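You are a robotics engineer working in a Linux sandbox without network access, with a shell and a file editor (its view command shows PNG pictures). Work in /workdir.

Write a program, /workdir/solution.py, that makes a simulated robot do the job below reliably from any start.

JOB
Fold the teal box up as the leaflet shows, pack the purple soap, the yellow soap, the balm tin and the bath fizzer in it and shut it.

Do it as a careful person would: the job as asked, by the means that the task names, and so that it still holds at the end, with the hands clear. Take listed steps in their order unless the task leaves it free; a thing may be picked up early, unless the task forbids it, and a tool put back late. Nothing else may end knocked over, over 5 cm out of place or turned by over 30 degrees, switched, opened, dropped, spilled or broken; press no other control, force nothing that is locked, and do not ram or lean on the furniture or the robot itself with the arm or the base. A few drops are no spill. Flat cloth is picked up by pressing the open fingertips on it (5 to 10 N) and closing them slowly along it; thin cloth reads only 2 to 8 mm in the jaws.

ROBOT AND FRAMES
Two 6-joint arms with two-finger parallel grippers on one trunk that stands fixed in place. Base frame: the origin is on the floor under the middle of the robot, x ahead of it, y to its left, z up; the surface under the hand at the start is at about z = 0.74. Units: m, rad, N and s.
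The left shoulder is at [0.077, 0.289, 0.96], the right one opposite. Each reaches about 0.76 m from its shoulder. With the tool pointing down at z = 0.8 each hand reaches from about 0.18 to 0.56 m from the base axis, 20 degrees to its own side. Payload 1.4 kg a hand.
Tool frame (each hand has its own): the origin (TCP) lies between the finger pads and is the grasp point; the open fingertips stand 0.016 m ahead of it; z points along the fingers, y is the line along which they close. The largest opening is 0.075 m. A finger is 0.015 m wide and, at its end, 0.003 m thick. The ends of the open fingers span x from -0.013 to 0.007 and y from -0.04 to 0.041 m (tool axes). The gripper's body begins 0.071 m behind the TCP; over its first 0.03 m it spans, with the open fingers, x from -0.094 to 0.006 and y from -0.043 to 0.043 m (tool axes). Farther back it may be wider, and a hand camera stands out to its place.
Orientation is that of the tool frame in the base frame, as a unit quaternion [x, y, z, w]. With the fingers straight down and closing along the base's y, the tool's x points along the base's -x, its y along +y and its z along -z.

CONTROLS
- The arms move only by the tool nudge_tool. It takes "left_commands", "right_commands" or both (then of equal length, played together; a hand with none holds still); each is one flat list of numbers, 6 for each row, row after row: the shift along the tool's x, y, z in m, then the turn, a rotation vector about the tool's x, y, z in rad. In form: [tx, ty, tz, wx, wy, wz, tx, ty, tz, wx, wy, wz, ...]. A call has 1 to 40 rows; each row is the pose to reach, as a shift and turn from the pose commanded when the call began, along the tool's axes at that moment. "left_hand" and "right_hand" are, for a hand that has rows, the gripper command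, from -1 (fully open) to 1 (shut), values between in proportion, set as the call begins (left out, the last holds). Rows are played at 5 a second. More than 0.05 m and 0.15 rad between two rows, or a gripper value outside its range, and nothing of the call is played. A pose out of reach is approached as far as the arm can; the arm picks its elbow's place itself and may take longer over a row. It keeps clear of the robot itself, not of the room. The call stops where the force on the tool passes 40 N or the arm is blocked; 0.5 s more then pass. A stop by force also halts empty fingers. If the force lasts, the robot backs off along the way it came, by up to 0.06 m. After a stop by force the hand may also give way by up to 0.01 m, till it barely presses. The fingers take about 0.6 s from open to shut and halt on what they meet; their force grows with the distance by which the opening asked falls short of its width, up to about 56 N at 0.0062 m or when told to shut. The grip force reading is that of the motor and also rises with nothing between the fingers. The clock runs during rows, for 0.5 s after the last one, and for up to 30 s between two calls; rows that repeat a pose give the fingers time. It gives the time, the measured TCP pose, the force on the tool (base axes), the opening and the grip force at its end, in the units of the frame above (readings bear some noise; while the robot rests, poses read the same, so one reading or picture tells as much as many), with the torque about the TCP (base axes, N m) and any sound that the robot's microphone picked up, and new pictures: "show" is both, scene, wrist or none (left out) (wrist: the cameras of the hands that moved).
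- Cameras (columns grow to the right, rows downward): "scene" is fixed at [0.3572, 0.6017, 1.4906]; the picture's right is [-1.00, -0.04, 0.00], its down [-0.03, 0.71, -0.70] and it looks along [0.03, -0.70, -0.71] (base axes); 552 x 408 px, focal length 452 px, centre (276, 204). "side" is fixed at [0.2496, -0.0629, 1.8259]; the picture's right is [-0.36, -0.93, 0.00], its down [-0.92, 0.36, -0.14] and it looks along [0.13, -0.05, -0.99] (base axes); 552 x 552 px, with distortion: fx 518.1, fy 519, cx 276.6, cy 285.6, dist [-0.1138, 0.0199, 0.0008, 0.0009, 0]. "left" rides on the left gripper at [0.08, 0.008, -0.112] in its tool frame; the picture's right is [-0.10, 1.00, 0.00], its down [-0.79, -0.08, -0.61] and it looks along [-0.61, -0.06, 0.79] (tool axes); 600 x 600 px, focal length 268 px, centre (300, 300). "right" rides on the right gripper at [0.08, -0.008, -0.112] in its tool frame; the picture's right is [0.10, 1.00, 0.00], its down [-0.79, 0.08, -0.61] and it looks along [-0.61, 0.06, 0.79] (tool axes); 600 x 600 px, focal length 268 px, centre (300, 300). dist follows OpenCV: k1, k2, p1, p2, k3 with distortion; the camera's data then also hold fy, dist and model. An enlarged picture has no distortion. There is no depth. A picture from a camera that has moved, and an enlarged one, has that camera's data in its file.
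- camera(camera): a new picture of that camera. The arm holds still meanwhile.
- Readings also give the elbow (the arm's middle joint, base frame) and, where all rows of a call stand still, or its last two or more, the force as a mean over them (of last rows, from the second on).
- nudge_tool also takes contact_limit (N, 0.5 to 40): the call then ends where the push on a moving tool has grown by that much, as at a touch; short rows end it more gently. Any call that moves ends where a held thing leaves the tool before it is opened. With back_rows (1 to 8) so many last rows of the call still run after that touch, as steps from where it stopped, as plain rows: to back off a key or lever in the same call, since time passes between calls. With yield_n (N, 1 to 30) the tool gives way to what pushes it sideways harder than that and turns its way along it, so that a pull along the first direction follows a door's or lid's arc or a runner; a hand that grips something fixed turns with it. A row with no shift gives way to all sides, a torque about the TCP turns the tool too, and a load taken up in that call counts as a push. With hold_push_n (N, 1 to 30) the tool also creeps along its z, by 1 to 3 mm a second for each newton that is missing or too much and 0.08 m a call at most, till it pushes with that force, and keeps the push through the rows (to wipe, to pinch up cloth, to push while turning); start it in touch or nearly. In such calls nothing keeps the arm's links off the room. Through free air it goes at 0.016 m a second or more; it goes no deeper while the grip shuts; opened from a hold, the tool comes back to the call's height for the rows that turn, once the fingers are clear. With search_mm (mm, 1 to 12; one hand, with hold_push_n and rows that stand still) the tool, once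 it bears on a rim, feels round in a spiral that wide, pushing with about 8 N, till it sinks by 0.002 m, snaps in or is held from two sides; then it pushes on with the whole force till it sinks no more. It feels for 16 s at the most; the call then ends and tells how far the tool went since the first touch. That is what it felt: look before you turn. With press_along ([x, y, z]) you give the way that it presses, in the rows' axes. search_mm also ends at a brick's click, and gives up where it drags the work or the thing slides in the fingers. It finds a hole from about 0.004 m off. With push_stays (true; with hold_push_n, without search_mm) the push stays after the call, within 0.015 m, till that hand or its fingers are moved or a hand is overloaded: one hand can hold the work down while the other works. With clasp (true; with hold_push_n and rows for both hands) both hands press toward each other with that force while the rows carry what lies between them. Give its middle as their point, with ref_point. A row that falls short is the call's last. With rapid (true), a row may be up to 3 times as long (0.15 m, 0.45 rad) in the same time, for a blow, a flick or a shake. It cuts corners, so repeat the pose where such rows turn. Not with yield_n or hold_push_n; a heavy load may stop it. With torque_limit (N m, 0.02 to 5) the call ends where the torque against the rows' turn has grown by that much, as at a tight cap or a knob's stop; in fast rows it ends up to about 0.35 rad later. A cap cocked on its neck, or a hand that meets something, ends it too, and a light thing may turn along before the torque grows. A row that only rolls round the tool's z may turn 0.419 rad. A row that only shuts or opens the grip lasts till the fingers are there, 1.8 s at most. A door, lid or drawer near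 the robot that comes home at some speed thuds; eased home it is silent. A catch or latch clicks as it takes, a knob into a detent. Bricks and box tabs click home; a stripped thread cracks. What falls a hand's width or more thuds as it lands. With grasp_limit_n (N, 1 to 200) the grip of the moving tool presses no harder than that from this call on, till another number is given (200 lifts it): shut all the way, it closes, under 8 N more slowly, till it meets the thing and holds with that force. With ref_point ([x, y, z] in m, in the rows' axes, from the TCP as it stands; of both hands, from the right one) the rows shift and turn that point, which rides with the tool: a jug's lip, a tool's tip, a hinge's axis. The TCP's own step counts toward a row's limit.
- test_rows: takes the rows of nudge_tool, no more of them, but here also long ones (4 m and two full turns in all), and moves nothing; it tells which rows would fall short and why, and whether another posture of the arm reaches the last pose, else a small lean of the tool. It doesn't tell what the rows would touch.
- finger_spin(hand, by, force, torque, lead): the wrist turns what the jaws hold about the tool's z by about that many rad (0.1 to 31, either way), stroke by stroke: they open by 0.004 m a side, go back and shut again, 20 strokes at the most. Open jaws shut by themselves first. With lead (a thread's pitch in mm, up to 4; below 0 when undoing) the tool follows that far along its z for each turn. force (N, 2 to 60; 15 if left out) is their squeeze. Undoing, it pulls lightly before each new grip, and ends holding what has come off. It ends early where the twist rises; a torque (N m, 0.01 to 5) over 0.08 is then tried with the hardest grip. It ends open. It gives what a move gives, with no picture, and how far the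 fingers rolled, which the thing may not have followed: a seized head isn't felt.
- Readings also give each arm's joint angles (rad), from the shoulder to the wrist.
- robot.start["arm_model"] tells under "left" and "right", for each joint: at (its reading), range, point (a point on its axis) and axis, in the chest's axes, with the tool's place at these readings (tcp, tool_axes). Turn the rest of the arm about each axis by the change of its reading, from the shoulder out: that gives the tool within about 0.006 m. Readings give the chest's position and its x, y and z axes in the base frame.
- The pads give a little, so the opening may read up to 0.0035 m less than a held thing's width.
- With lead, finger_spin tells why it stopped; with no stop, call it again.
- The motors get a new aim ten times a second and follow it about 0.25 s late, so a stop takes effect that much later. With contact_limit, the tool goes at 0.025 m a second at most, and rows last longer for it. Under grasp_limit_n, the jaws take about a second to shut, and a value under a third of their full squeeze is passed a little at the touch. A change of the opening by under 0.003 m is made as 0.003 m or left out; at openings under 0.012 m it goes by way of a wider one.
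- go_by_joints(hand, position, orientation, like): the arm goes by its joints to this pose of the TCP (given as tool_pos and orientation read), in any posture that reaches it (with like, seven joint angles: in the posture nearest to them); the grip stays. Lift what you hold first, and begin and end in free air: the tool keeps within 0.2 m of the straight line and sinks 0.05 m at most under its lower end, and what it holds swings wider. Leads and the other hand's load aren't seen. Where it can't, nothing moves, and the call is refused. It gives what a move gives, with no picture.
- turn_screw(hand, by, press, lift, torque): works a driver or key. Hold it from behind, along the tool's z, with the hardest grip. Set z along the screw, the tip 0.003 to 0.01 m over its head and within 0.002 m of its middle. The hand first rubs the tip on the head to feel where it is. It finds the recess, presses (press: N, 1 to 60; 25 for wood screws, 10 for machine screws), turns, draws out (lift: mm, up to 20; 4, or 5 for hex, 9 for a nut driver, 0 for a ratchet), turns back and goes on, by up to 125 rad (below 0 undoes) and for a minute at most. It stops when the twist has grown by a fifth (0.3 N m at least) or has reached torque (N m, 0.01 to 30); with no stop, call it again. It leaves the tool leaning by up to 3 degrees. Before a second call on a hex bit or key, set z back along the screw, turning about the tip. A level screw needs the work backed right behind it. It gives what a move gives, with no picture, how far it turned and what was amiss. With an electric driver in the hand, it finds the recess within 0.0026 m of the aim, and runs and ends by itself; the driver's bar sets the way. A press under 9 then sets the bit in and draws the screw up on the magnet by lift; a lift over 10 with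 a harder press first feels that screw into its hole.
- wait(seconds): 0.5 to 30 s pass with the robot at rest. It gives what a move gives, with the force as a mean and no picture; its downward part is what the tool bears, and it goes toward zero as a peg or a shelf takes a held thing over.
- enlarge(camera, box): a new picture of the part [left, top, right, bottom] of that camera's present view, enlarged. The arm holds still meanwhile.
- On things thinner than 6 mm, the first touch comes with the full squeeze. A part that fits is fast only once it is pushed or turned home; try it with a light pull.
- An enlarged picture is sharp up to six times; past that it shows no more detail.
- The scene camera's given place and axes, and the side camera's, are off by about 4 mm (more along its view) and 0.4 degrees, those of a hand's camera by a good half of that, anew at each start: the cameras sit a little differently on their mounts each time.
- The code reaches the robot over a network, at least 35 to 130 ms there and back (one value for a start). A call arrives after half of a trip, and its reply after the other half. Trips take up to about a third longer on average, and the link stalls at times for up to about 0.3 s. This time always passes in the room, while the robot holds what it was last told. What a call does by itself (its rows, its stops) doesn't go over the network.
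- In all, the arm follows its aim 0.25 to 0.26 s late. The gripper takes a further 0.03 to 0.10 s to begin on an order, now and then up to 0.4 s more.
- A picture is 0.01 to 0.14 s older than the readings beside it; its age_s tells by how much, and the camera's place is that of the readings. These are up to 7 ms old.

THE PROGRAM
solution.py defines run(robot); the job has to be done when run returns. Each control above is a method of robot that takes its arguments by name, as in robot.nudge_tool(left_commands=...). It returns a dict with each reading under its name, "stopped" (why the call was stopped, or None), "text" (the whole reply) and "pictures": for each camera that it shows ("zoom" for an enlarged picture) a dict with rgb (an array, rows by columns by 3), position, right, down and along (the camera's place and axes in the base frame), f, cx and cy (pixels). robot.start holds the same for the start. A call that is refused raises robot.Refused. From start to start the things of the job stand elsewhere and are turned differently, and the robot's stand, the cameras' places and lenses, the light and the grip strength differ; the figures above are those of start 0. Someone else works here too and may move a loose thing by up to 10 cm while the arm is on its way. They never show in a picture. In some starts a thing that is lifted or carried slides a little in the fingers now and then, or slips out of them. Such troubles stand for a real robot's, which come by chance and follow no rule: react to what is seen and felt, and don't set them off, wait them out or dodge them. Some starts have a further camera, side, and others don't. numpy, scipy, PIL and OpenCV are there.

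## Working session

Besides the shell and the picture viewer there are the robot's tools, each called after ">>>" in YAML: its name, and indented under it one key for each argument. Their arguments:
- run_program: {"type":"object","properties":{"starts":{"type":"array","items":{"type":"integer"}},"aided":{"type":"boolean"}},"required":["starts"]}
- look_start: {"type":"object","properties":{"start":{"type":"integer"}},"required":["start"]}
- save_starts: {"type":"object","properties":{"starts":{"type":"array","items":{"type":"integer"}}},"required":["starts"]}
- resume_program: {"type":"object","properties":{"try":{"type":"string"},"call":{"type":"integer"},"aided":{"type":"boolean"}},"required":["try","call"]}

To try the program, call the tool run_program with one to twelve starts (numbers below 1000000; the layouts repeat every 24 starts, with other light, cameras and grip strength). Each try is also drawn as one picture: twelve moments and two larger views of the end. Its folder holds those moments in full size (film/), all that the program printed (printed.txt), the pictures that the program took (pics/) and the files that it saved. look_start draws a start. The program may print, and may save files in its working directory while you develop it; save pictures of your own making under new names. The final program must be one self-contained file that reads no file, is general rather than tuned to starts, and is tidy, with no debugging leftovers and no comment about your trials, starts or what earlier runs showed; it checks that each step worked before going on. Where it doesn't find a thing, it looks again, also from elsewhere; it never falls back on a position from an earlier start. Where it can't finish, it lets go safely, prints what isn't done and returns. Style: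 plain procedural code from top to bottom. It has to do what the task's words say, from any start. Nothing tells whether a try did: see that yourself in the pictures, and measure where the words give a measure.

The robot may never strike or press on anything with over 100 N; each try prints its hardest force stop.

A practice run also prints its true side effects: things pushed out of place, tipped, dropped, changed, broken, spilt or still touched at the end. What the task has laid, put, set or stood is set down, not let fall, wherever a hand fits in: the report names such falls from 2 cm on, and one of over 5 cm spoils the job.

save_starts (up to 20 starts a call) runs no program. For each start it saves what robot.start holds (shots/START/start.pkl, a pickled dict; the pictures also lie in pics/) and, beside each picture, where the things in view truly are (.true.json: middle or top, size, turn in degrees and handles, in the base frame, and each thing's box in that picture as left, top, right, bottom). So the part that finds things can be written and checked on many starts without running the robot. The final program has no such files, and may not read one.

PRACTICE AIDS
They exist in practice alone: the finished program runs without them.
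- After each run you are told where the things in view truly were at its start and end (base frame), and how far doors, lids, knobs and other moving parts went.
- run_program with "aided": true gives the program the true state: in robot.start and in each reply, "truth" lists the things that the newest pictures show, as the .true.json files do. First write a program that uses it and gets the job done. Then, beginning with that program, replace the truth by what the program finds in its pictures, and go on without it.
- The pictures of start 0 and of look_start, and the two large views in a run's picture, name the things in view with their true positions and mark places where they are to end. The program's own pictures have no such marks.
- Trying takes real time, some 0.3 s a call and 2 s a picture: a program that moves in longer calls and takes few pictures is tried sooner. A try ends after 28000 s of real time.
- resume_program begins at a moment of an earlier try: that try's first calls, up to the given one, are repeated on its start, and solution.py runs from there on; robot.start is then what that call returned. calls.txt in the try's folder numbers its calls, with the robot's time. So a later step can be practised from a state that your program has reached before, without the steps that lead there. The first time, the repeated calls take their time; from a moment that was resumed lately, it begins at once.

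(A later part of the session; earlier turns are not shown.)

```bash
cd /workdir && cat src/b_see.py
```

```text
# ---------------------------------------------------------------- the box as a model
# Box frame: origin in the middle of the base, on the card's middle plane; x toward the lid, y to the left.

HALF = 0.00135  # half the card's thickness


def mirrored(points):
    return points + [(x, -y) for x, y in points[::-1]]


def panel(parent, point, axis, corners):
    """A panel of the flat blank (given in mm) with points along the edges of both its faces."""
    p = np.array(corners) / 1000
    if np.sum(p[:, 0] * np.roll(p[:, 1], -1) - p[:, 1] * np.roll(p[:, 0], -1)) < 0:
        p = p[::-1]
    rim, along = [], []
    for a, b in zip(p, np.roll(p, -1, 0)):
        length = np.linalg.norm(b - a)
        count = max(1, round(length / 0.005))
        for z in (HALF, -HALF):
            rim += [[*(a + (b - a) * (i + 0.5) / count), z] for i in range(count)]
            along += [[*((b - a) / length), 0]] * count
    grid = np.mgrid[-0.17:0.3:0.014, -0.133:0.135:0.014].reshape(2, -1).T
    face = [[*g, 0] for g in grid if cv2.pointPolygonTest(np.float32(p * 1000), tuple(g * 1000), False) > 0]
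    return SimpleNamespace(parent=parent, point=np.array([*point, 0]) / 1000, axis=np.array([*axis, 0.0]),
                           corners=p, rim=np.array(rim), along=np.array(along), face=np.array(face).reshape(-1, 3))


def blank():
    panels = {
        'base': panel(None, (0, 0), (1, 0), mirrored([(-76.5, 91.5), (76.5, 91.5)])),
        'front': panel('base', (-76.5, 0), (0, 1), mirrored([(-119.5, 92.5), (-76.5, 92.5)])),
        'top': panel('front', (-119.5, 0), (0, 1), mirrored([(-126.5, 92.5), (-119.5, 92.5)])),
        'inner': panel('top', (-126.5, 0), (0, 1), mirrored(
            [(-167.5, 33), (-170.3, 33), (-170.3, 67), (-167.5, 67), (-167.5, 85.5), (-126.5, 88.5)])),
        'back': panel('base', (76.5, 0), (0, -1), mirrored([(76.5, 91.5), (120.5, 91.5)])),
        'lid': panel('back', (120.5, 0), (0, -1), mirrored([(120.5, 88), (263.5, 88)])),
        'tuck': panel('lid', (263.5, 0), (0, -1), mirrored([(263.5, 82), (298.6, 70.5)]))}
    wall = [(-74.4, 91.5), (74.4, 91.5), (74.4, 134.4), (-74.4, 134.4)]
    ear = [(73.3, 95), (124, 95), (124, 123), (105, 132.8), (73.3, 132.8)]
    wing = [(126.5, 88), (127.5, 94), (132, 101), (142.5, 109), (164, 122), (243.6, 122), (257, 88)]
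    for h, s in SIGN.items():
        panels[h + ' side'] = panel('base', (0, 91.5 * s), (s, 0), [(x, s * y) for x, y in wall])
        panels[h + ' front ear'] = panel(h + ' side', (-73.3, 0), (0, 1), [(-x, s * y) for x, y in ear])
        panels[h + ' back ear'] = panel(h + ' side', (73.3, 0), (0, -1), [(x, s * y) for x, y in ear])
        panels[h + ' wing'] = panel('lid', (0, 88 * s), (s, 0), [(x, s * y) for x, y in wing])
    return panels


PANELS = blank()


def box_frame(place=None):
    x, y, yaw = S.place if place is None else place
    return pose(turn([0, 0, yaw]), [x, y, TABLE + HALF])


def panel_poses(place, folds):
    poses = {'base': box_frame(place)}
    for name, p in PANELS.items():
        if p.parent:
            R = turn(p.axis * np.radians(folds.get(name, 0)))
            poses[name] = poses[p.parent] @ pose(R, p.point - R @ p.point)
    return poses


# ---------------------------------------------------------------- pictures

GRIPPER = np.s_[380:, 105:525]  # the part of a hand camera's picture that shows the gripper's body


def make_view(h, picture):
    """A hand camera's picture, colour-balanced on the card and sorted into card, background and the rest."""
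    rgb = cv2.GaussianBlur(picture['rgb'].astype(np.float32), (0, 0), 0.7)
    total = rgb.sum(2) + 12
    card = ((rgb[..., 1] - rgb[..., 0]) / total > 0.12) & ((rgb[..., 2] - rgb[..., 0]) / total > 0.08)
    if h not in S.balance and card.sum() > 3000:
        S.balance[h] = np.float32([40, 80, 74] / np.median(rgb[card], 0))
    rgb *= S.balance.get(h, 1)
    red, green, blue = cv2.split(rgb)
    total = red + green + blue + 12
    teal = np.minimum(green - red, 1.3 * (blue - red)) / total
    clear = (teal < 0.03) & ((((red - blue) / total > 0.125) & (total > 100)) | (total > 260))
    clear[GRIPPER] = False
    given = pose(np.c_[picture['right'], picture['down'], picture['along']], picture['position'])
    return SimpleNamespace(hand=h, rgb=rgb, red=red, teal=teal, clear=np.float32(clear),
                           vote=np.float32(teal > 0.1) - clear, f=picture['f'],
                           centre=np.array([picture['cx'], picture['cy']]), q=link_joints(h),
                           mount=np.linalg.inv(reading(h)) @ given, error=np.zeros(6))


def take_views(hands=HANDS):
    return [make_view(h, S.robot.camera(camera=h)['pictures'][h]) for h in hands]


def camera_pose(view, calibration=None):
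    c = S.calibration[view.hand] if calibration is None else calibration
    return nudged(true_pose(view.hand, view.q, c) @ pose(turn(c[12:]), c[9:12]) @ view.mount, view.error)


def nudged(C, e):
    return pose(turn(e[3:]) @ C[:3, :3], C[:3, 3] + e[:3])


def project(view, C, points):
    d = (points - C[:3, 3]) @ C[:3, :3]
    return d[..., :2] / np.maximum(d[..., 2:], 0.001) * view.f + view.centre


def lookup(image, uv):
    u, v = np.float32(uv[..., 0] - 0.5), np.float32(uv[..., 1] - 0.5)
    return cv2.remap(image, u, v, cv2.INTER_LINEAR, borderMode=cv2.BORDER_CONSTANT)


def in_front(corners, near=0.02):
    """The part of a polygon, in camera axes, that lies in front of the camera."""
    if corners[:, 2].min() >= near:
        return corners
    kept = []
    for a, b in zip(corners, np.roll(corners, -1, 0)):
        if a[2] >= near:
            kept.append(a)
        if (a[2] >= near) != (b[2] >= near):
            kept.append(a + (b - a) * (near - a[2]) / (b[2] - a[2]))
    return np.array(kept)


def silhouette(view, C, poses):
    mask = np.zeros(view.red.shape, np.uint8)
    inverse = np.linalg.inv(C)
    for name, M in poses.items():
        A = inverse @ M
        for z in (HALF, -HALF):
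            d = in_front(PANELS[name].corners @ A[:3, :2].T + z * A[:3, 2] + A[:3, 3])
            if len(d) > 2:
                uv = d[:, :2] / d[:, 2:] * view.f + view.centre - 0.5
                cv2.fillPoly(mask, [np.int32(np.round(uv * 16))], 1, shift=4)
    return mask


def find_edges(view, C, poses, reach):
    """For points on the model's outline: their panel, their place on it, the edge seen near by, its normal."""
    names = list(poses)
    which = np.concatenate([[i] * len(PANELS[n].rim) for i, n in enumerate(names)])
    local = np.concatenate([PANELS[n].rim for n in names])
    points = np.concatenate([apply(poses[n], PANELS[n].rim) for n in names])
    twins = np.concatenate([apply(poses[n], PANELS[n].rim * [1, 1, -1]) for n in names])
    along = np.concatenate([PANELS[n].along @ poses[n][:3, :3].T for n in names])
    uv = project(view, C, points)
    t = project(view, C, points + 0.001 * along) - uv
    normal = np.c_[t[:, 1], -t[:, 0]] / (np.linalg.norm(t, axis=1, keepdims=True) + 1e-12)
    mask = silhouette(view, C, poses)
    size = np.array(mask.shape[::-1])

    def covered(distance):
        q = np.clip(uv + distance * normal, 0, size - 1).astype(int)
        return mask[q[:, 1], q[:, 0]] > 0

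    normal[covered(2) & ~covered(-2)] *= -1
    keep = covered(-2) & ~covered(2) & ~covered(5) & ~covered(8) & (uv > 4).all(1) & (uv < size - 4).all(1)
    keep &= ((points - C[:3, 3]) @ C[:3, 2] > 0.03) & (((project(view, C, twins) - uv) * normal).sum(1) <= 0)
    which, local, uv, normal = which[keep], local[keep], uv[keep], normal[keep]
    if not keep.any():
        return which, local, uv, normal
    s = np.arange(-reach - 9, reach + 5)
    line = uv[:, None] + s[None, :, None] * normal[:, None]
    teal, clear, red = (lookup(image, line) for image in (view.teal, view.clear, view.red))
    k = np.arange(9, len(s) - 4)
    good = (np.max([teal[:, k - d] for d in (2, 3, 5, 7, 9)], 0) > 0.1) & (clear[:, k - 3] < 0.5)
    good &= (clear[:, k + 3] > 0.5) & (clear[:, k + 4] > 0.5)
    rise = np.pad(red[:, 2:] - red[:, :-2], ((0, 0), (1, 1)))
    score = good * rise[:, k] * np.exp(-0.5 * (s[k] / (reach + 1)) ** 2)
    row, best = np.arange(len(uv)), k[score.argmax(1)]
    a, b, c = rise[row, best - 1], rise[row, best], rise[row, best + 1]
    offset = s[best] + np.clip(0.5 * (a - c) / np.minimum(a - 2 * b + c, -1e-3), -1, 1)
    found = score.max(1) > 5
    return which[found], local[found], (uv + offset[:, None] * normal)[found], normal[found]


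def pose_stack(state, hinges):
    folds = {**S.folds, **dict(zip(hinges, np.degrees(state[3:])))}
    return panel_poses(state[:3], folds)


def fit(views, hinges=(), spread=(0.01, 0.01, 0.06), calibrate=None, reaches=(20, 14, 9, 6, 4, 3)):
    """Fit the box's place, the given hinges and, if a prior is given, the arms' calibration to the outline."""
    n = 3 + len(hinges)
    x = np.concatenate([S.place, np.radians([S.folds[k] for k in hinges]), *S.calibration.values(),
                        np.zeros(6 * len(views))])
    sigma = np.concatenate([spread, np.full(len(hinges), 0.15), *[calibrate or [1e-7] * 15] * 2,
                            ([0.0012] * 3 + [0.004] * 3) * len(views)])
    start = x.copy()
    for view in views:
        view.error = np.zeros(6)
    for reach in reaches:
        poses = pose_stack(x[:n], hinges)
        edges = [find_edges(view, camera_pose(view), poses, reach) for view in views]
        for _ in range(2):
            stacks = [np.array(list(pose_stack(x[:n] + d, hinges).values())) for d in [0, *1e-5 * np.eye(n)]]
            H, g = np.diag(sigma ** -2.0), (x - start) / sigma ** 2
            for i, (view, (which, local, uv, normal)) in enumerate(zip(views, edges)):
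                C = camera_pose(view)
                points = [np.einsum('nij,nj->ni', A[which, :3, :3], local) + A[which, :3, 3] for A in stacks]
                cameras = [nudged(C, d) for d in 1e-5 * np.eye(6)]
                columns = [*range(n), *range(n + 30 + 6 * i, n + 36 + 6 * i)]
                if calibrate:
                    cameras += [camera_pose(view, S.calibration[view.hand] + d) for d in 1e-5 * np.eye(15)]
                    columns += list(n + 15 * HANDS.index(view.hand) + np.arange(15))
                seen = [project(view, C, p) for p in points] + [project(view, D, points[0]) for D in cameras]
                misses = ((np.array(seen) - uv) * normal).sum(2)
                J, scale = (misses[1:] - misses[0]).T / 1e-5, max(0.7, reach / 4)
                weight = 1 / (scale ** 2 + misses[0] ** 2)
                H[np.ix_(columns, columns)] += J.T @ (J * weight[:, None])
                g[columns] += J.T @ (weight * misses[0])
                view.matches = int(np.sum(np.abs(misses[0]) < 1))
            x = x - np.linalg.solve(H, g)
            S.calibration = {h: x[n + 15 * i:n + 15 * i + 15] for i, h in enumerate(HANDS)}
            for i, view in enumerate(views):
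                view.error = x[n + 30 + 6 * i:n + 36 + 6 * i]
    S.place = x[:3]
    S.folds.update(zip(hinges, np.degrees(x[3:n])))


def agreement(views):
    """The share of the model's silhouette, as far as it isn't hidden, in which card is seen."""
    poses = panel_poses(S.place, S.folds)
    inside = [cv2.erode(silhouette(v, camera_pose(v), poses), np.ones((11, 11), np.uint8)) > 0 for v in views]
    votes = np.concatenate([cv2.medianBlur(np.uint8(v.vote + 1), 15)[mask] - 1.0 for v, mask in zip(views, inside)])
    return 1 - np.sum(votes < 0) / (np.sum(votes != 0) + 500)


def search_place(views, reach, swing):
    """Coarse search for the box's place round the one last known."""
    poses = panel_poses((0, 0, 0), S.folds)
    for view in views:
        view.error = np.zeros(6)
    points = np.concatenate([apply(poses[n], PANELS[n].face) for n in PANELS])
    for step in (0.02, 0.006):
        shifts = np.mgrid[-reach:reach + 1e-6:step, -reach:reach + 1e-6:step].reshape(2, -1).T + S.place[:2]
        best = []
        for yaw in S.place[2] + np.arange(-swing, swing + 1e-6, 5 * step):
            trial = points @ turn([0, 0, yaw]).T + np.c_[shifts, np.zeros(len(shifts))][:, None]
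            score = sum(lookup(v.vote, project(v, camera_pose(v), trial)).sum(1) for v in views)
            best.append((score.max(), *shifts[score.argmax()], yaw))
        S.place = np.array(max(best)[1:])
        reach, swing = 0.024, 0.12


def cover(views, folds):
    """The pixels of card, less those of background, within the silhouette of the box folded like this."""
    poses = panel_poses(S.place, folds)
    return sum(np.sum(v.vote[silhouette(v, camera_pose(v), poses) > 0]) for v in views)


def search_folds(views, hinges):
    """Coarse search for the angles of these hinges, leaning to the expected ones."""
    expected = dict(S.folds)
    for name in list(hinges) * min(2, len(hinges)):
        S.folds[name] = max([expected[name], *range(0, 121, 6)],
                            key=lambda angle: cover(views, {**S.folds, name: angle}) - 1.5 * abs(angle - expected[name]))


def mask_things(view):
    """Take the things to pack and the inside of the tray out of a view, so that they aren't mistaken for the table."""
    shapes = [(THINGS[name].flat * [1.3, 1.4, 1]) @ turn([0, 0, yaw]).T + [x, y, TABLE]
              for name, (x, y, yaw) in S.things.items()]
    if S.folds['inner'] > 45:
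        shapes.append(apply(box_frame(), outline(0.14, 0.17, 0.005, (0.022,))))
    inverse = np.linalg.inv(camera_pose(view))
    for points in shapes:
        d = in_front(apply(inverse, np.r_[points, points - [0, 0, 0.02]]))
        if len(d) > 2:
            hull = cv2.convexHull(np.int32(d[:, :2] / d[:, 2:] * view.f + view.centre))
            cv2.fillConvexPoly(view.clear, hull, 0)
    view.vote = np.float32(view.teal > 0.1) - view.clear


def locate(views, hinges=()):
    """Update the box's place and these hinges from the views; False if the model doesn't match them."""
    place, folds, fits = S.place, dict(S.folds), {}
    for view in views:
        mask_things(view)
    for reach, swing in ((0, 0), (0.06, 0.3), (0.16, 0.8)):
        S.place, S.folds = place, dict(folds)
        if reach:
            search_place(views, reach, swing)
        fit(views, reaches=(20, 14, 9))
        search_folds(views, hinges)
        fit(views, hinges, reaches=(14, 9, 6, 4, 3))
        share, matches = agreement(views), sum(v.matches for v in views)
        if share > 0.95 and matches > 60:
            fits[matches] = S.place, S.folds
            if share > 0.985:
                break
    S.place, S.folds = fits[max(fits)] if fits else (place, folds)
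    return bool(fits)


def mount_error(views):
    """How far the camera is from its given place on the hand, judged by where it shows the open fingertips."""
    view = views[0]
    finger = np.mean([v.vote != 0 for v in views], 0) < 0.4
    tips = []
    for u, v in project(view, view.mount, np.array([[0.006, 0.039, 0.016], [0.006, -0.039, 0.016]])).astype(int):
        rows, columns = np.nonzero(finger[v - 12:v + 25, u - 15:u + 15])
        if len(rows) < 60:
            return np.zeros(3)
        tips.append([u - 14.5 + np.average(columns, weights=np.clip(rows[30] + 1 - rows, 0, None)),
                     v - 11.5 + rows[:30].mean()])
    rays = np.c_[(tips - view.centre) / view.f, [1, 1]] @ view.mount[:3, :3].T
    rays /= rays[:, 2:]
    seen = view.mount[:3, 3] + rays.mean(0) * 0.078 / (rays[0, 1] - rays[1, 1])
    return np.clip([0.0046, -0.0002, 0.0113] - seen, -0.007, 0.007)


def calibrate(views, yaw):
    """Find the flat blank, turned about like this, and with it as the target each arm's joint, base and camera errors."""
    S.place, S.folds = np.array([0.45 - 0.065 * np.cos(yaw), 0.0, yaw]), {name: 0.0 for name in PANELS}
    S.calibration = {h: np.zeros(15) for h in HANDS}
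    for h in HANDS:
        S.calibration[h][9:12] = mount_error([v for v in views if v.hand == h])
    search_place(views[:4], 0.2, 1.6)
    prior = [0.03] * 6 + [0.006] * 3 + [0.001] * 3 + [0.004] * 3
    fit(views, spread=(0.03, 0.03, 0.2), calibrate=prior, reaches=(45, 35, 25, 18, 12, 8, 5, 4, 3))
    LOG('calibrated', S.place, np.median([agreement([v]) for v in views]), np.median([v.matches for v in views]))
    return np.median([agreement([v]) for v in views]) > 0.99 and np.median([v.matches for v in views]) > 60
```

```bash
cd /workdir && cat src/c_box.py
```

```text
# ---------------------------------------------------------------- looking round and backing off

OPEN, SHUT = 0.075, 0.0


def own_side(h, M):
    """A pose given for the left hand, mirrored if the hand is the right one."""
    flip = np.diag([1.0, SIGN[h], 1.0, 1.0])
    return flip @ M @ flip


def home(h):
    return own_side(h, pose(DOWN, [0.30, 0.14, 0.95]))


def aside(h):
    return own_side(h, pose(DOWN, [0.30, 0.25, 0.95]))


def go_home(hands=HANDS):
    move({h: home(h) for h in hands}, {h: OPEN for h in hands}, by_joints=True, grasp_limit_n=200)
    for h in S.adrift & set(hands):
        regain(h)


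def rise(hands, height):
    """Lift the fingertips straight up to a height above the table."""
    move({h: shifted(aimed(h), [0, 0, max(0.0, TABLE + height - apply(aimed(h), TIP)[2])]) for h in hands})


def back_off():
    """Let go of whatever is held and take both hands up and home."""
    for _ in range(3):
        try:
            relax(*HANDS)
            move({}, {h: min(OPEN, jaws(h) + 0.014) for h in HANDS}, linger=2, grasp_limit_n=200)
            rise(HANDS, 0.1)
            return go_home()
        except Failed:
            pass


def persist(step, *args, tries=4):
    """Do a step; where it fails, back off and try again."""
    for failures in range(tries):
        S.failures = failures
        try:
            return step(*args)
        except Failed as failure:
            LOG('!!FAILED', step.__name__, [a for a in args if isinstance(a, str)], failure)
            if failures == tries - 1:
                raise
            back_off()


def views_from(R, place, middle=0.0):
    """Pictures from both hands, the left one at this pose and the right one opposite, about the line y = `middle`."""
    move({h: shifted(own_side(h, pose(R, place)), [0, middle, 0]) for h in HANDS}, {h: OPEN for h in HANDS},
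         by_joints=True, linger=1)
    return take_views()


def find_blank(middle):
    """Look at the flat box in postures like those of the work, calibrate on it and note the things in view."""
    S.balance = {}
    views = [view for R, place in (
        (DOWN, (0.30, 0.14, 0.95)), (DOWN, (0.27, 0.13, 0.86)), (DOWN, (0.42, 0.13, 0.86)),
        (Rz(-90) @ DOWN, (0.38, 0.16, 0.86)), (Rx(-40) @ Rz(-90) @ DOWN, (0.40, 0.15, 0.86)),
        (Rx(-45) @ DOWN, (0.36, 0.15, 0.84)), (Ry(-30) @ DOWN, (0.38, 0.13, 0.93)),
        (Rz(25) @ DOWN, (0.31, 0.14, 0.88))) for view in views_from(R, place, middle)]
    if not any(calibrate(views, yaw) for yaw in (0, np.pi)):
        raise Failed('the flat box was not found')
    S.things.update(spot_things(views))


def find_box(*hinges):
    """Measure the box and these hinges from above, and from elsewhere if it isn't seen there."""
    for R, place in ((DOWN, (0.30, 0.14, 0.95)), (Rz(-50) @ DOWN, (0.33, 0.22, 0.95)),
                     (Ry(-25) @ DOWN, (0.34, 0.18, 0.97))):
        if locate(views_from(R, place), hinges):
            LOG('found', S.place, {k: round(S.folds[k]) for k in hinges})
            return
    raise Failed('the box was not found')


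def look(h, *hinges):
    """Measure the box from where a hand hovers, and make sure that it still lies where the hand expects it."""
    place = S.place
    if not locate(take_views([h]), hinges):
        raise Failed('the box was lost from sight')
    if np.linalg.norm((S.place - place) * [1, 1, 0.15]) > 0.025:
        raise Failed('the box has been moved')


# ---------------------------------------------------------------- hands on the box

def spot(x, y, R):
    """A place on the flat card for the shut fingertips, with the hand's orientation, in the box frame."""
    return pose(R, [x, y, HALF + 0.0015] - R @ TIP)


def pin(h, place, height=0.0, force=0.0):
    """The aim for a hand above such a place, or pressing on it."""
    return pressing(h, shifted(box_frame() @ place, [0, 0, height]), [0, 0, -force])


def hinge(name, along=0.0):
    """A crease's frame: x along it, y toward the flat flap's edge, z out of the inner face of its parent."""
    p = PANELS[name]
    axes = np.c_[p.axis, np.cross([0, 0, 1], p.axis), [0, 0, 1]]
    return panel_poses(S.place, S.folds)[p.parent] @ pose(axes, p.point + along * p.axis)


def at_hinge(h, F, camera, lean, place, outward=0.0, force=(0, 0)):
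    """The aim for a hand that closes across the crease F, leans outward and has its camera toward `camera` degrees.

    The point this far outward from between the fingertips is put at `place`, (y, z) in F, and presses with `force`."""
    flip = 1 if F[:2, 0] @ cos_sin(camera) < 0 else -1
    R = Rx(-lean) @ Rz(90 - 90 * flip) @ DOWN
    point = TIP + [0, flip * outward, 0]
    return pressing(h, F @ pose(R, [0, *place] - R @ point), F[:3, :3] @ [0, *force], point)


def in_hinge(h, F, outward=0.0):
    """Where the point this far outward from between the fingertips is, as (y, z) in F."""
    M = np.linalg.inv(F) @ where(h)
    return apply(M, TIP + [0, np.sign(M[1, 1]) * outward, 0])[1:]


def on_wall(h, name, along, camera, lean, radius=0.019):
    """The fingers round a flap that stands up, their tips this far from its crease."""
    return at_hinge(h, hinge(name, along), camera, lean, polar(radius, S.folds[name]))


def grip_wall(force, h, *wall):
    """Come down round such a flap and grip it."""
    move({h: on_wall(h, *wall, 0.08)}, {h: 0.034}, by_joints=True)
    move({h: on_wall(h, *wall)}, step=0.02)
    move({}, {h: SHUT}, linger=4, grasp_limit_n=force)
    LOG('gripped', jaws(h))
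    if not 0.001 < jaws(h) < 0.014:
        raise Failed('the card is not between the fingers')


def let_go(h):
    move({}, {h: 0.034}, linger=1, grasp_limit_n=200)
    rise([h], 0.085)


# ---------------------------------------------------------------- placing the box

FLAT_PLACE = np.array([0.38, 0.078, 0.0])  # the front toward the robot
TURNED_PLACE = np.array([0.375, -0.055, np.pi / 2])  # the front to the right, the lid to the left
PIVOT = np.array([0.38, 0.11])  # where there is room to turn the blank round
TURNED = Rz(-90)  # from the base's axes to those of the turned box
CAMERA, BODY = np.array([0.1, 0.0, -0.112]), np.array([-0.094, 0.0, -0.09])  # the hand's outermost points


def body_margin(M):
    """Millimetres to spare between a hand at this pose and the robot's trunk."""
    return 1000 * (apply(M, [CAMERA, BODY])[:, 0].min() - 0.17)


def next_place(goal):
    """Where the next stroke takes the flat blank. For a long turn it goes to the pivot first and is turned there."""
    yaw = S.place[2]
    if abs(goal[2] - yaw) < 1:
        return goal
    if np.linalg.norm(apply(box_frame(), [0.04, 0, 0])[:2] - PIVOT) < 0.05:
        yaw += 0.8 * np.sign(goal[2] - yaw)
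    return np.array([*(PIVOT - polar(0.04, np.degrees(yaw))), yaw])


def slide_blank(goal):
    """Press on the flat blank with both hands, far apart, and slide it. They go past the goal, because they slip."""
    start, beyond = S.place, np.array([0.018, 0.018, 0.13])
    end = goal + np.clip(0.45 * (goal - start), -beyond, beyond)
    midway = (start + end)[2] / 2
    across = turn([0, 0, -midway]) @ [0, 0.12 + 0.035 * np.sin(midway) ** 2, 0]

    def on_blank(h, x, place, height):
        R = turn([0, 0, place[2] - midway]) @ own_side(h, pose(Rx(-15) @ Rz(-30) @ DOWN, 0))[:3, :3]
        return pose(R, apply(box_frame(place), [x, 0, HALF + 0.001 + height] + SIGN[h] * across) - R @ TIP)

    def ease(x):
        poses = [(h, on_blank(h, x, place, z)) for h in HANDS for place in (start, end) for z in (0, 0.06)]
        return min(min(reach_margin(h, M), body_margin(M), 20) for h, M in poses)

    def aim(h, place, height, force=0, drag=0):
        return pressing(h, on_blank(h, hub, place, height), drag * np.clip(felt(h), -4, 4) * [1, 1, 0] - [0, 0, force])

    hub = max((0.02, 0.05, -0.01, 0.08, -0.04, 0.19), key=ease)
    LOG('slide', start, goal, hub, ease(hub))
    move({h: aim(h, start, 0.06) for h in HANDS}, {h: SHUT for h in HANDS}, by_joints=True)
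    move({h: [aim(h, start, 0.01), aim(h, start, 0), aim(h, start, 0, 5)] for h in HANDS}, step=0.012)
    for t in (0.15, 0.35, 0.55, 0.78, 1, 1):
        move({h: aim(h, start + (end - start) * [t * t, t, t], 0, 5, 1) for h in HANDS}, step=0.012)
    move({h: [aim(h, end, 0.002), aim(h, end, 0.06)] for h in HANDS})
    S.place = goal


def drag_box(goal, walls):
    """Take the box by the handiest of these walls and drag it."""
    shifts = [box_frame(S.place + t * (goal - S.place)) @ np.linalg.inv(box_frame()) for t in np.linspace(0, 1, 7)]

    def ease(h, M):
        return min(reach_margin(h, M), reach_margin(h, shifted(M, [0, 0, 0.06])), body_margin(M), 60 + 500 * SIGN[h] * M[1, 3])

    grips = [(h, name, 0, np.degrees(S.place[2]) + camera, lean) for h in HANDS for name in walls
             for camera in ((90, 270) if name == 'front' else (0, 180)) for lean in (0, -8)]
    best = max(grips, key=lambda g: min(ease(g[0], T @ on_wall(*g)) for T in shifts))
    h, grip = best[0], on_wall(*best)
    LOG('drag', h, grip[:3, 3], min(ease(h, T @ grip) for T in shifts))
    move({OTHER[h]: aside(OTHER[h])}, by_joints=True)
    grip_wall(15, *best)
    move({h: [T @ grip for T in shifts]}, step=0.02, linger=1)
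    push_along(h, [shifts[-1] @ grip], 2)
    S.place = goal
    let_go(h)


def place_box(goal, slack, *hinges, about=0.0):
    """Measure the box and these hinges; bring it to the goal if it is off by more than the slack at x = `about`."""
    for allowed in [slack / 2 if S.failures > 1 else slack] + [slack] * 8:
        find_box(*hinges)
        off = apply(box_frame() - box_frame(goal), [about, 0, 0]) + [0, 0, 0.15 * (S.place - goal)[2]]
        if np.linalg.norm(off) < allowed:
            return
        walls = [name for name in ('left side', 'right side') if S.folds[name] > 45]
        if walls:
            drag_box(goal, ['front'] if S.folds['inner'] > 80 else walls)
        else:
            slide_blank(next_place(goal))
    raise Failed('the box could not be brought into reach')
```

```bash
cd /workdir && cat src/d_fold.py
```

```text
# ---------------------------------------------------------------- folding a flap

def crease(name, width, along, camera):
    """Break the crease of a flap that lies flat.

    One fingertip holds the card down inside the crease. The other is squeezed on the flap's edge and rolls it up,
    briskly, because it creeps off so thin an edge."""
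    def astride(gap, roll, height=0.0, force=(0, 0), share=0.0):
        span = gap + 0.004
        place = [width - 0.068, HALF + height] + share * polar(span, roll)
        return at_hinge(h, hinge(name, along), camera, -roll, place, (share - 0.5) * span, force)

    h = 'left'
    move({'right': aside('right'), h: pose(Rz(camera - 180) @ DOWN, (0.36, 0.14, 0.91))}, by_joints=True)
    move({h: astride(OPEN, -2, 0.06)}, by_joints=True)
    look(h)
    move({h: astride(OPEN, -2, 0.008)}, step=0.02)
    settle({h: astride(OPEN, -2, 0.008)})
    move({h: [astride(OPEN, -2, 0, (0, -n), 0.5) for n in (0, 8, 22)]}, step=0.01, linger=1)
    move({h: astride(0.066, -2, 0, (0, -22), 0.5)}, {h: 0.035}, linger=4, grasp_limit_n=16)
    LOG('squeezed', name, jaws(h), S.reply[h + '_finger_force'], in_hinge(h, hinge(name, along), jaws(h) / 2))
    move({h: [astride(jaws(h) - 0.005 * t, 620 * width * t - 2, 0, (-7, -25)) for t in (0.25, 0.5, 0.75, 1)]}, step=0.047)
    LOG('rolled', jaws(h), S.reply[h + '_finger_force'], TRUE(h, name))
    move({h: astride(0.064, 10, 0, (0, -8))}, step=0.014)
    move({h: astride(0.07, 2, 0.002)}, {h: OPEN}, step=0.012, grasp_limit_n=200)
    move({h: astride(OPEN, -2, 0.06)})
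    LOG('creased', TRUE(h, name))
    S.folds[name] = 15


def fold_over(h, name, width, along, camera, hold, far, seconds):
    """Take a creased flap up by its edge, fold it to `far` degrees and keep it there; it springs back to over half."""
    g, F, gap, start = OTHER[h], hinge(name, along), 0.026, S.folds[name]
    edge, top = polar(width, start)
    past, height = polar(0.68 * width, min(110, far - 10))
    level, flex = np.clip(top - 0.014, 0, height), -0.003

    def finger(y, z, force=(0, 0)):
        return at_hinge(h, F, camera, 14, (y, z), gap / 2, force)

    def fingertip():
        return in_hinge(h, F, gap / 2)

    def on_edge(angle):
        """The fingertip rises with the edge, so that their friction helps it along and doesn't jam it."""
        y, z = polar(width, angle)
        return finger(y - 0.004, min(z - top + level, height), (-6, np.interp(angle, [15, 35, 55, 75], [0, 2, 2, 1])))

    move({h: finger(edge + 0.011, 0.06), g: pin(g, hold, 0.07)}, {h: gap, g: SHUT}, by_joints=True)
    move({h: [finger(edge + 0.011, level + 0.012), finger(edge + 0.01, level)], g: [pin(g, hold, 0.012), pin(g, hold)]},
         step=0.018)
    move({h: finger(edge + 0.009, level, (0, 0 if level else -1.5)), g: pin(g, hold, 0, 26)}, step=0.012, linger=1)
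    if not level:
        move({h: finger(edge - 0.002, 0, (-4, -1.5))}, step=0.01, linger=1)
        LOG('at edge', name, fingertip() - [edge, level], felt(h).round(1), TRUE(h, name))
        flex = np.clip(fingertip()[0] - edge, -0.009, 0.003)
    F = shifted(F, flex * F[:3, 1])
    if start < 50:
        move({h: [on_edge(angle) for angle in np.linspace(start, 75, 7)]}, step=0.006)
        LOG('lifted', fingertip(), felt(h).round(1), TRUE(h, name))
        if not -0.8 * width < fingertip()[0] < 0.45 * width:
            raise Failed(f'the {name} does not come up')
    for force in np.arange(5 if start < 50 else 2, 10.5):  # in small steps, lest the soft arm leap over the flap
        move({h: finger(max(past, min(0, fingertip()[0] - 0.004)), height, (-force, 0))}, step=0.012)
        LOG('pushed', force, fingertip(), felt(h).round(1), TRUE(h, name))
        if fingertip()[0] < past + 0.001:
            break
    if not -0.8 * width < fingertip()[0] < past + 0.004:
        raise Failed(f'the {name} does not go over')
    y, z = fingertip()
    radius, force = np.hypot(y, z), max(4.5, -0.9 * felt(h) @ F[:3, 1])
    move({h: [finger(*polar(radius, a), polar(force, a + 90)) for a in np.linspace(np.degrees(np.arctan2(z, y)), far, 5)[1:]]},
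         step=0.01)
    LOG('far', TRUE(h, name), fingertip(), felt(h).round(1))
    pause(seconds)
    S.folds[name] = 0.57 * far
    clear = polar(width, S.folds[name])[0] + 0.014
    move({h: [finger(*polar(radius, a)) for a in np.linspace(far, S.folds[name], 4)[1:]] + [finger(clear, height), finger(clear, 0.06)],
          g: [pin(g, hold, 0, 26)] * 3 + [pin(g, hold), pin(g, hold, 0.05)]}, step=0.02)
    seen = locate(take_views(), [name])
    LOG('set', name, seen, S.folds[name], S.place, TRUE(h, name))
    if not seen:
        find_box(name)


# ---------------------------------------------------------------- the sides and their ears

def on_base(h):
    """Where a hand holds the base down, out of the other hand's way."""
    return own_side(h, spot(0, 0.058, Rx(-22) @ DOWN))


def crease_side(h):
    name = h + ' side'
    place_box(FLAT_PLACE, 0.02, name)
    if S.folds[name] < 10:
        crease(name, 0.043, -0.02 if h == 'left' else 0.03, 180)


def fold_side(h):
    name = h + ' side'
    place_box(FLAT_PLACE, 0.035, name)
    if S.folds[name] < 7:
        crease_side(h)
        find_box(name)
    fold_over(h, name, 0.043, 0, 180, on_base(OTHER[h]), 142, 8)
    if S.folds[name] < 68:
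        raise Failed(f'the {name} does not stay up')


def ear_pose(h, end, angle, force=0.0, clear=0.0, height=0.0):
    """The shut fingertips low against the outer face of an ear at this angle; `end` is -1 in front and 1 behind.

    They rise as the ear turns, so that their friction lifts it and doesn't jam it on the card beneath."""
    c, s = cos_sin(angle)
    out, inward = np.array([end * c, -s, 0]), np.array([-end * s, -c, 0])
    place = [end * 0.0733, 0.0925, np.interp(angle, [20, 70], [0.012, 0.019]) + height] + 0.037 * out - (HALF + 0.005 + clear) * inward
    roll = np.interp(angle, [0, 60], [-122, -135]) if end < 0 else np.interp(angle, [0, 125], [-50, 20])
    tilt = np.interp(angle, [0, 90], [16, 0]) * (end > 0)  # keeps the wrist off the leaflet
    R = Ry(-tilt) @ Rx(-np.interp(angle, [30, 110], [28, 14])) @ Rz(roll) @ DOWN
    B = box_frame()
    return pressing(h, B @ own_side(h, pose(R, place - R @ TIP)), B[:3, :3] @ (force * inward * [1, SIGN[h], 1]))


def fold_ears(h):
    """Push a side's ears in, far enough for them to stay across the box."""
    g, ears = OTHER[h], {1: h + ' back ear', -1: h + ' front ear'}
    place_box(FLAT_PLACE, 0.025, h + ' side', *ears.values())
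    hold = on_base(g)
    move({g: pin(g, hold, 0.07)}, {g: SHUT, h: SHUT}, by_joints=True)
    move({g: [pin(g, hold, 0.015), pin(g, hold), pin(g, hold, 0, 15)]}, step=0.015)
    for end in [end for end, name in ears.items() if S.folds[name] < 72]:
        move({h: ear_pose(h, end, 0, 0, 0.02, 0.06)}, by_joints=True)
        move({h: ear_pose(h, end, 0, 0, 0.02)}, step=0.02)
        move({h: [ear_pose(h, end, angle, np.interp(angle, [0, 25, 55], [1, 2.5, 1]))
                  for angle in (0, 12, 25, 40, 55, 70, 85, 100, 115, 138 if end > 0 else 145)]}, step=0.016)
        pause(4)
        move({h: [ear_pose(h, end, angle, 0, 0.003) for angle in (115, 95, 75)]
              + [ear_pose(h, end, 65, 0, 0.008, 0.06)]}, step=0.02)
        S.folds[ears[end]] = 85
    move({g: [pin(g, hold), pin(g, hold, 0.07)]}, step=0.02)
    if not locate(views_from(DOWN, (0.42, 0.15, 0.94), 0.06), [h + ' side', *ears.values()]):  # no ear is hidden from here
        raise Failed('the ears were lost from sight')
    LOG('seen', {k: round(S.folds[k]) for k in ears.values()})
    ALL('ears')
    if min(S.folds[name] for name in ears.values()) < 65:
        raise Failed(f'the {h} ears do not stay in')


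# ---------------------------------------------------------------- the front wall

BEHIND_FRONT = spot(0.0315, 0.012, TURNED @ Rx(-28) @ DOWN)  # where the left hand holds the base of the turned box


def front(lean, place, outward=0.0, force=(0, 0)):
    """The right hand's aim at the front crease of the turned box."""
    return at_hinge('right', hinge('front'), 180, lean, place, outward, force)


def crease_front():
    """Hold the front wall down and tip the box up over it until the crease between them gives."""
    place_box(TURNED_PLACE, 0.013, 'left side', 'right side', 'front')
    if S.folds['front'] > 7:
        return
    F, hold = hinge('front'), spot(-0.0915, 0.008, TURNED @ Rx(30) @ DOWN)
    move({'right': pin('right', hold, 0.07)}, {'right': SHUT}, by_joints=True)
    grip_wall(14, 'left', 'left side', 0.04, 90, 90 - S.folds['left side'])
    move({'right': [pin('right', hold, 0.012), pin('right', hold), pin('right', hold, 0, 18)]}, step=0.015)
    grip = aimed('left')

    def tipped(angle, force=0):
        G = F @ pose(Rx(-angle), 0) @ np.linalg.inv(F)
        upright = pose(Ry(0.85 * angle * np.sign(F[:3, 0] @ grip[:3, 1])), 0)
        return pressing('left', G @ grip @ upright, force * G[:3, 2])

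    move({'left': [tipped(a, n) for a, n in ((10, 1.5), (20, 3), (28, 3.5), (36, 3))]}, step=0.012)
    pause(2)
    LOG('tipped', TRUE('right', 'front wall'))
    move({'left': [tipped(a) for a in (30, 20, 12)]}, step=0.015)
    move({'left': [tipped(a) for a in (9, 6, 3, 0)],
          'right': [pin('right', hold, 0, 3)] + [pin('right', hold, z) for z in (0.004, 0.01, 0.07)]}, step=0.015)
    let_go('left')
    S.folds['front'] = 10
    find_box('front')
    if S.folds['front'] < 6:
        raise Failed('the front wall could not be creased')


def crease_top():
    """Lift the front flap, grip it down to the wall's top and bend it there by lowering the wall again.

    Too shallow a grip would bend the next crease instead, so the grip starts deep and moves out until the top gives."""
    place_box(TURNED_PLACE, 0.025, 'front', 'top')
    if S.folds['top'] > 14:
        return
    gap = 0.04

    def at_top(angle, lean, lift=0.0):
        return front(lean, polar(radius, angle), force=polar(lift, angle + 90))

    move({'right': front(35, (0.106, 0.05), gap / 2), 'left': pin('left', BEHIND_FRONT, 0.07)},
         {'right': gap, 'left': SHUT}, by_joints=True)
    move({'right': [front(35, (0.104, 0.012), gap / 2), front(35, (0.102, 0.001), gap / 2)],
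          'left': [pin('left', BEHIND_FRONT, 0.012), pin('left', BEHIND_FRONT)]}, step=0.018)
    move({'right': front(35, (0.084, 0.001), gap / 2, (-1, 0)), 'left': pin('left', BEHIND_FRONT, 0, 18)}, step=0.012)
    move({'right': [front(35, polar(r, a), gap / 2, polar(2, a + 90)) for r, a in ((0.072, 10), (0.058, 28), (0.046, 48))]},
         step=0.014)
    for radius in (0.042, 0.0455, 0.048, 0.0505):
        move({'right': at_top(55, 35, 2)}, {'right': 0.016}, step=0.008, linger=1)
        move({}, {'right': SHUT}, linger=3, grasp_limit_n=50)
        LOG('gripped', jaws('right'), TRUE('right', *FRONT), in_hinge('right', hinge('front')))
        if jaws('right') < 0.001:
            raise Failed('the front flap is not between the fingers')
        move({'right': [at_top(55, lean, lift) for lean, lift in ((22, -1), (10, -3), (0, -4), (-8, -3))]}, step=0.014, linger=2)
        LOG('bent', TRUE('right', *FRONT))
        move({'right': [at_top(42, -10, -2), at_top(26, -12, -3), at_top(12, -14, -4), at_top(5, -15, -6)]}, step=0.01)
        LOG('lowered', TRUE('right', *FRONT), in_hinge('right', hinge('front')))
        if in_hinge('right', hinge('front'))[1] < 0.018:
            break
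        move({'right': [at_top(60, 0), at_top(55, 35)]}, step=0.012)
        move({}, {'right': 0.016}, linger=2)
    else:
        raise Failed('the top of the front wall does not bend')
    pause(4)
    LOG('bent', TRUE('right', *FRONT))
    move({'right': [at_top(20, -8), at_top(40, -10, 1), at_top(60, -13, 3), at_top(30, 10)]}, step=0.012)
    move({}, {'right': gap}, linger=2, grasp_limit_n=200)
    move({'right': front(10, (0.05, 0.1)), 'left': [pin('left', BEHIND_FRONT), pin('left', BEHIND_FRONT, 0.07)]}, step=0.025)
    S.folds.update(front=20, top=50)
    find_box('front', 'top')
    ALL('top')
    if S.folds['front'] + S.folds['top'] < 45:
        raise Failed('the top of the front wall could not be creased')


def leading(gap, lean, place, force=(0, 0)):
    """The right hand's aim with its inner fingertip at this place."""
    return front(lean, place, -gap / 2 - 0.002, force)


def roll_front():
    """With the inner finger, push the front wall up, its flap over the ears and the inner wall down behind them.

    The flap takes the ears along as it presses the sides upright; easing off lets them spring back to the wall."""
    gap = 0.05
    move({'right': leading(gap, 10, (0.075, 0.09)), 'left': pin('left', BEHIND_FRONT, 0.07)},
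         {'right': gap, 'left': SHUT}, by_joints=True)
    move({'right': [leading(gap, 10, (0.07, z)) for z in (0.06, 0.035, 0.022)],
          'left': [pin('left', BEHIND_FRONT, 0.012), pin('left', BEHIND_FRONT), pin('left', BEHIND_FRONT, 0, 18)]}, step=0.015)
    move({'right': [leading(gap, 10, polar(0.045, angle), polar(n, angle + 90))
                    for angle, n in ((28, 0), (45, 2), (62, 3), (80, 3.5))]}, step=0.012)
    TELL('up')
    push_along('right', [leading(gap, 10, place) for place in ((-0.004, 0.05), (-0.016, 0.054), (-0.028, 0.052))], 6, 0.008)
    TELL('over')
    move({'right': [leading(gap, 5, (-0.029, 0.047), (0, -7)), leading(gap, 0, (-0.029, 0.041), (0, -10))]}, step=0.006, linger=1)
    TELL('flat')
    for ease in (0.044, 0.047, 0.05, 0.05):
        if in_hinge('right', hinge('front'))[1] < 0.03:
            break
        move({'right': leading(gap, 0, (-0.029, ease), (-1, -0.5))}, step=0.008, linger=3)
        TELL('eased')
        move({'right': [leading(gap, 0, (-0.03, z), (0, -n)) for z, n in ((0.04, 8), (0.036, 15))]}, step=0.006, linger=2)
        TELL('bent')
    push_along('right', [leading(gap, 0, (-0.032, z)) for z in (0.02, 0.01, 0.002)], 12, 0.008)
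    move({'right': leading(gap, 0, (-0.029, 0), (2.5, -8))}, step=0.006, linger=1)
    TELL('down')
    floor = in_hinge('right', hinge('front'))[1]
    if floor > 0.014:
        raise Failed('the inner wall does not go down')
    move({'right': leading(gap, 0, (-0.027, floor + 0.007), (3, 1))}, step=0.008, linger=1)
    return floor


def seat_front(floor):
    """Pinch the inner wall upright, then ease the grip and push: the sliding fingers take the tabs into their slots."""
    middle = -0.005
    for height in (0.007, 0.013, 0.01, 0.007, 0.013, 0.01):
        move({'right': front(0, (middle, floor + height))}, {'right': SHUT}, linger=5, grasp_limit_n=200)
        TELL('pinched')
        if jaws('right') < 0.006:
            raise Failed('the inner wall is not between the fingers')
        if jaws('right') < 0.0105:
            move({}, {'right': SHUT}, linger=5, grasp_limit_n=14)
            move({'right': front(0, in_hinge('right', hinge('front')), force=(0, -21))}, step=0.004, linger=2)
            TELL(('seat', S.reply['right_finger_force']))
            relax('right')
        if S.clicks:
            return
        middle = in_hinge('right', hinge('front'))[0]
        move({}, {'right': jaws('right') + 0.006}, linger=1, grasp_limit_n=200)
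        move({'right': front(0, (middle, floor + 0.012))}, step=0.012)


def press_front():
    """Press the latched wall home from above."""
    middle = in_hinge('right', hinge('front'))[0]
    move({}, {'right': 0.022}, linger=1, grasp_limit_n=200)
    move({'right': front(0, (middle, 0.056))}, step=0.02)
    move({}, {'right': SHUT}, linger=2)
    for y in (middle - 0.001, middle - 0.004):
        move({'right': front(0, (y, 0.054))}, step=0.02)
        settle({'right': front(0, (y, 0.054))})
        move({'right': [front(0, (y, 0.044), force=(0, -n)) for n in (0, 8, 16, 24)]}, step=0.008, linger=2)
        TELL('pressed')
        move({'right': [front(0, (y, 0.047)), front(0, (y, 0.054))]}, step=0.02)
    rise(['right'], 0.1)


def lock_front():
    place_box(TURNED_PLACE, 0.025, 'front', 'top', 'inner')
    S.folds.update(front=50, top=52, inner=25)
    floor = roll_front()
    S.clicks = 0
    seat_front(floor)
    press_front()
    move({'left': [pin('left', BEHIND_FRONT), pin('left', BEHIND_FRONT, 0.09)]}, step=0.02)
    S.folds.update({name: 90 for h in HANDS for name in ('front', 'top', 'inner', h + ' side', h + ' front ear')})
    find_box('front')
    if S.folds['front'] < 78:
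        raise Failed('the front wall does not stay up')
```

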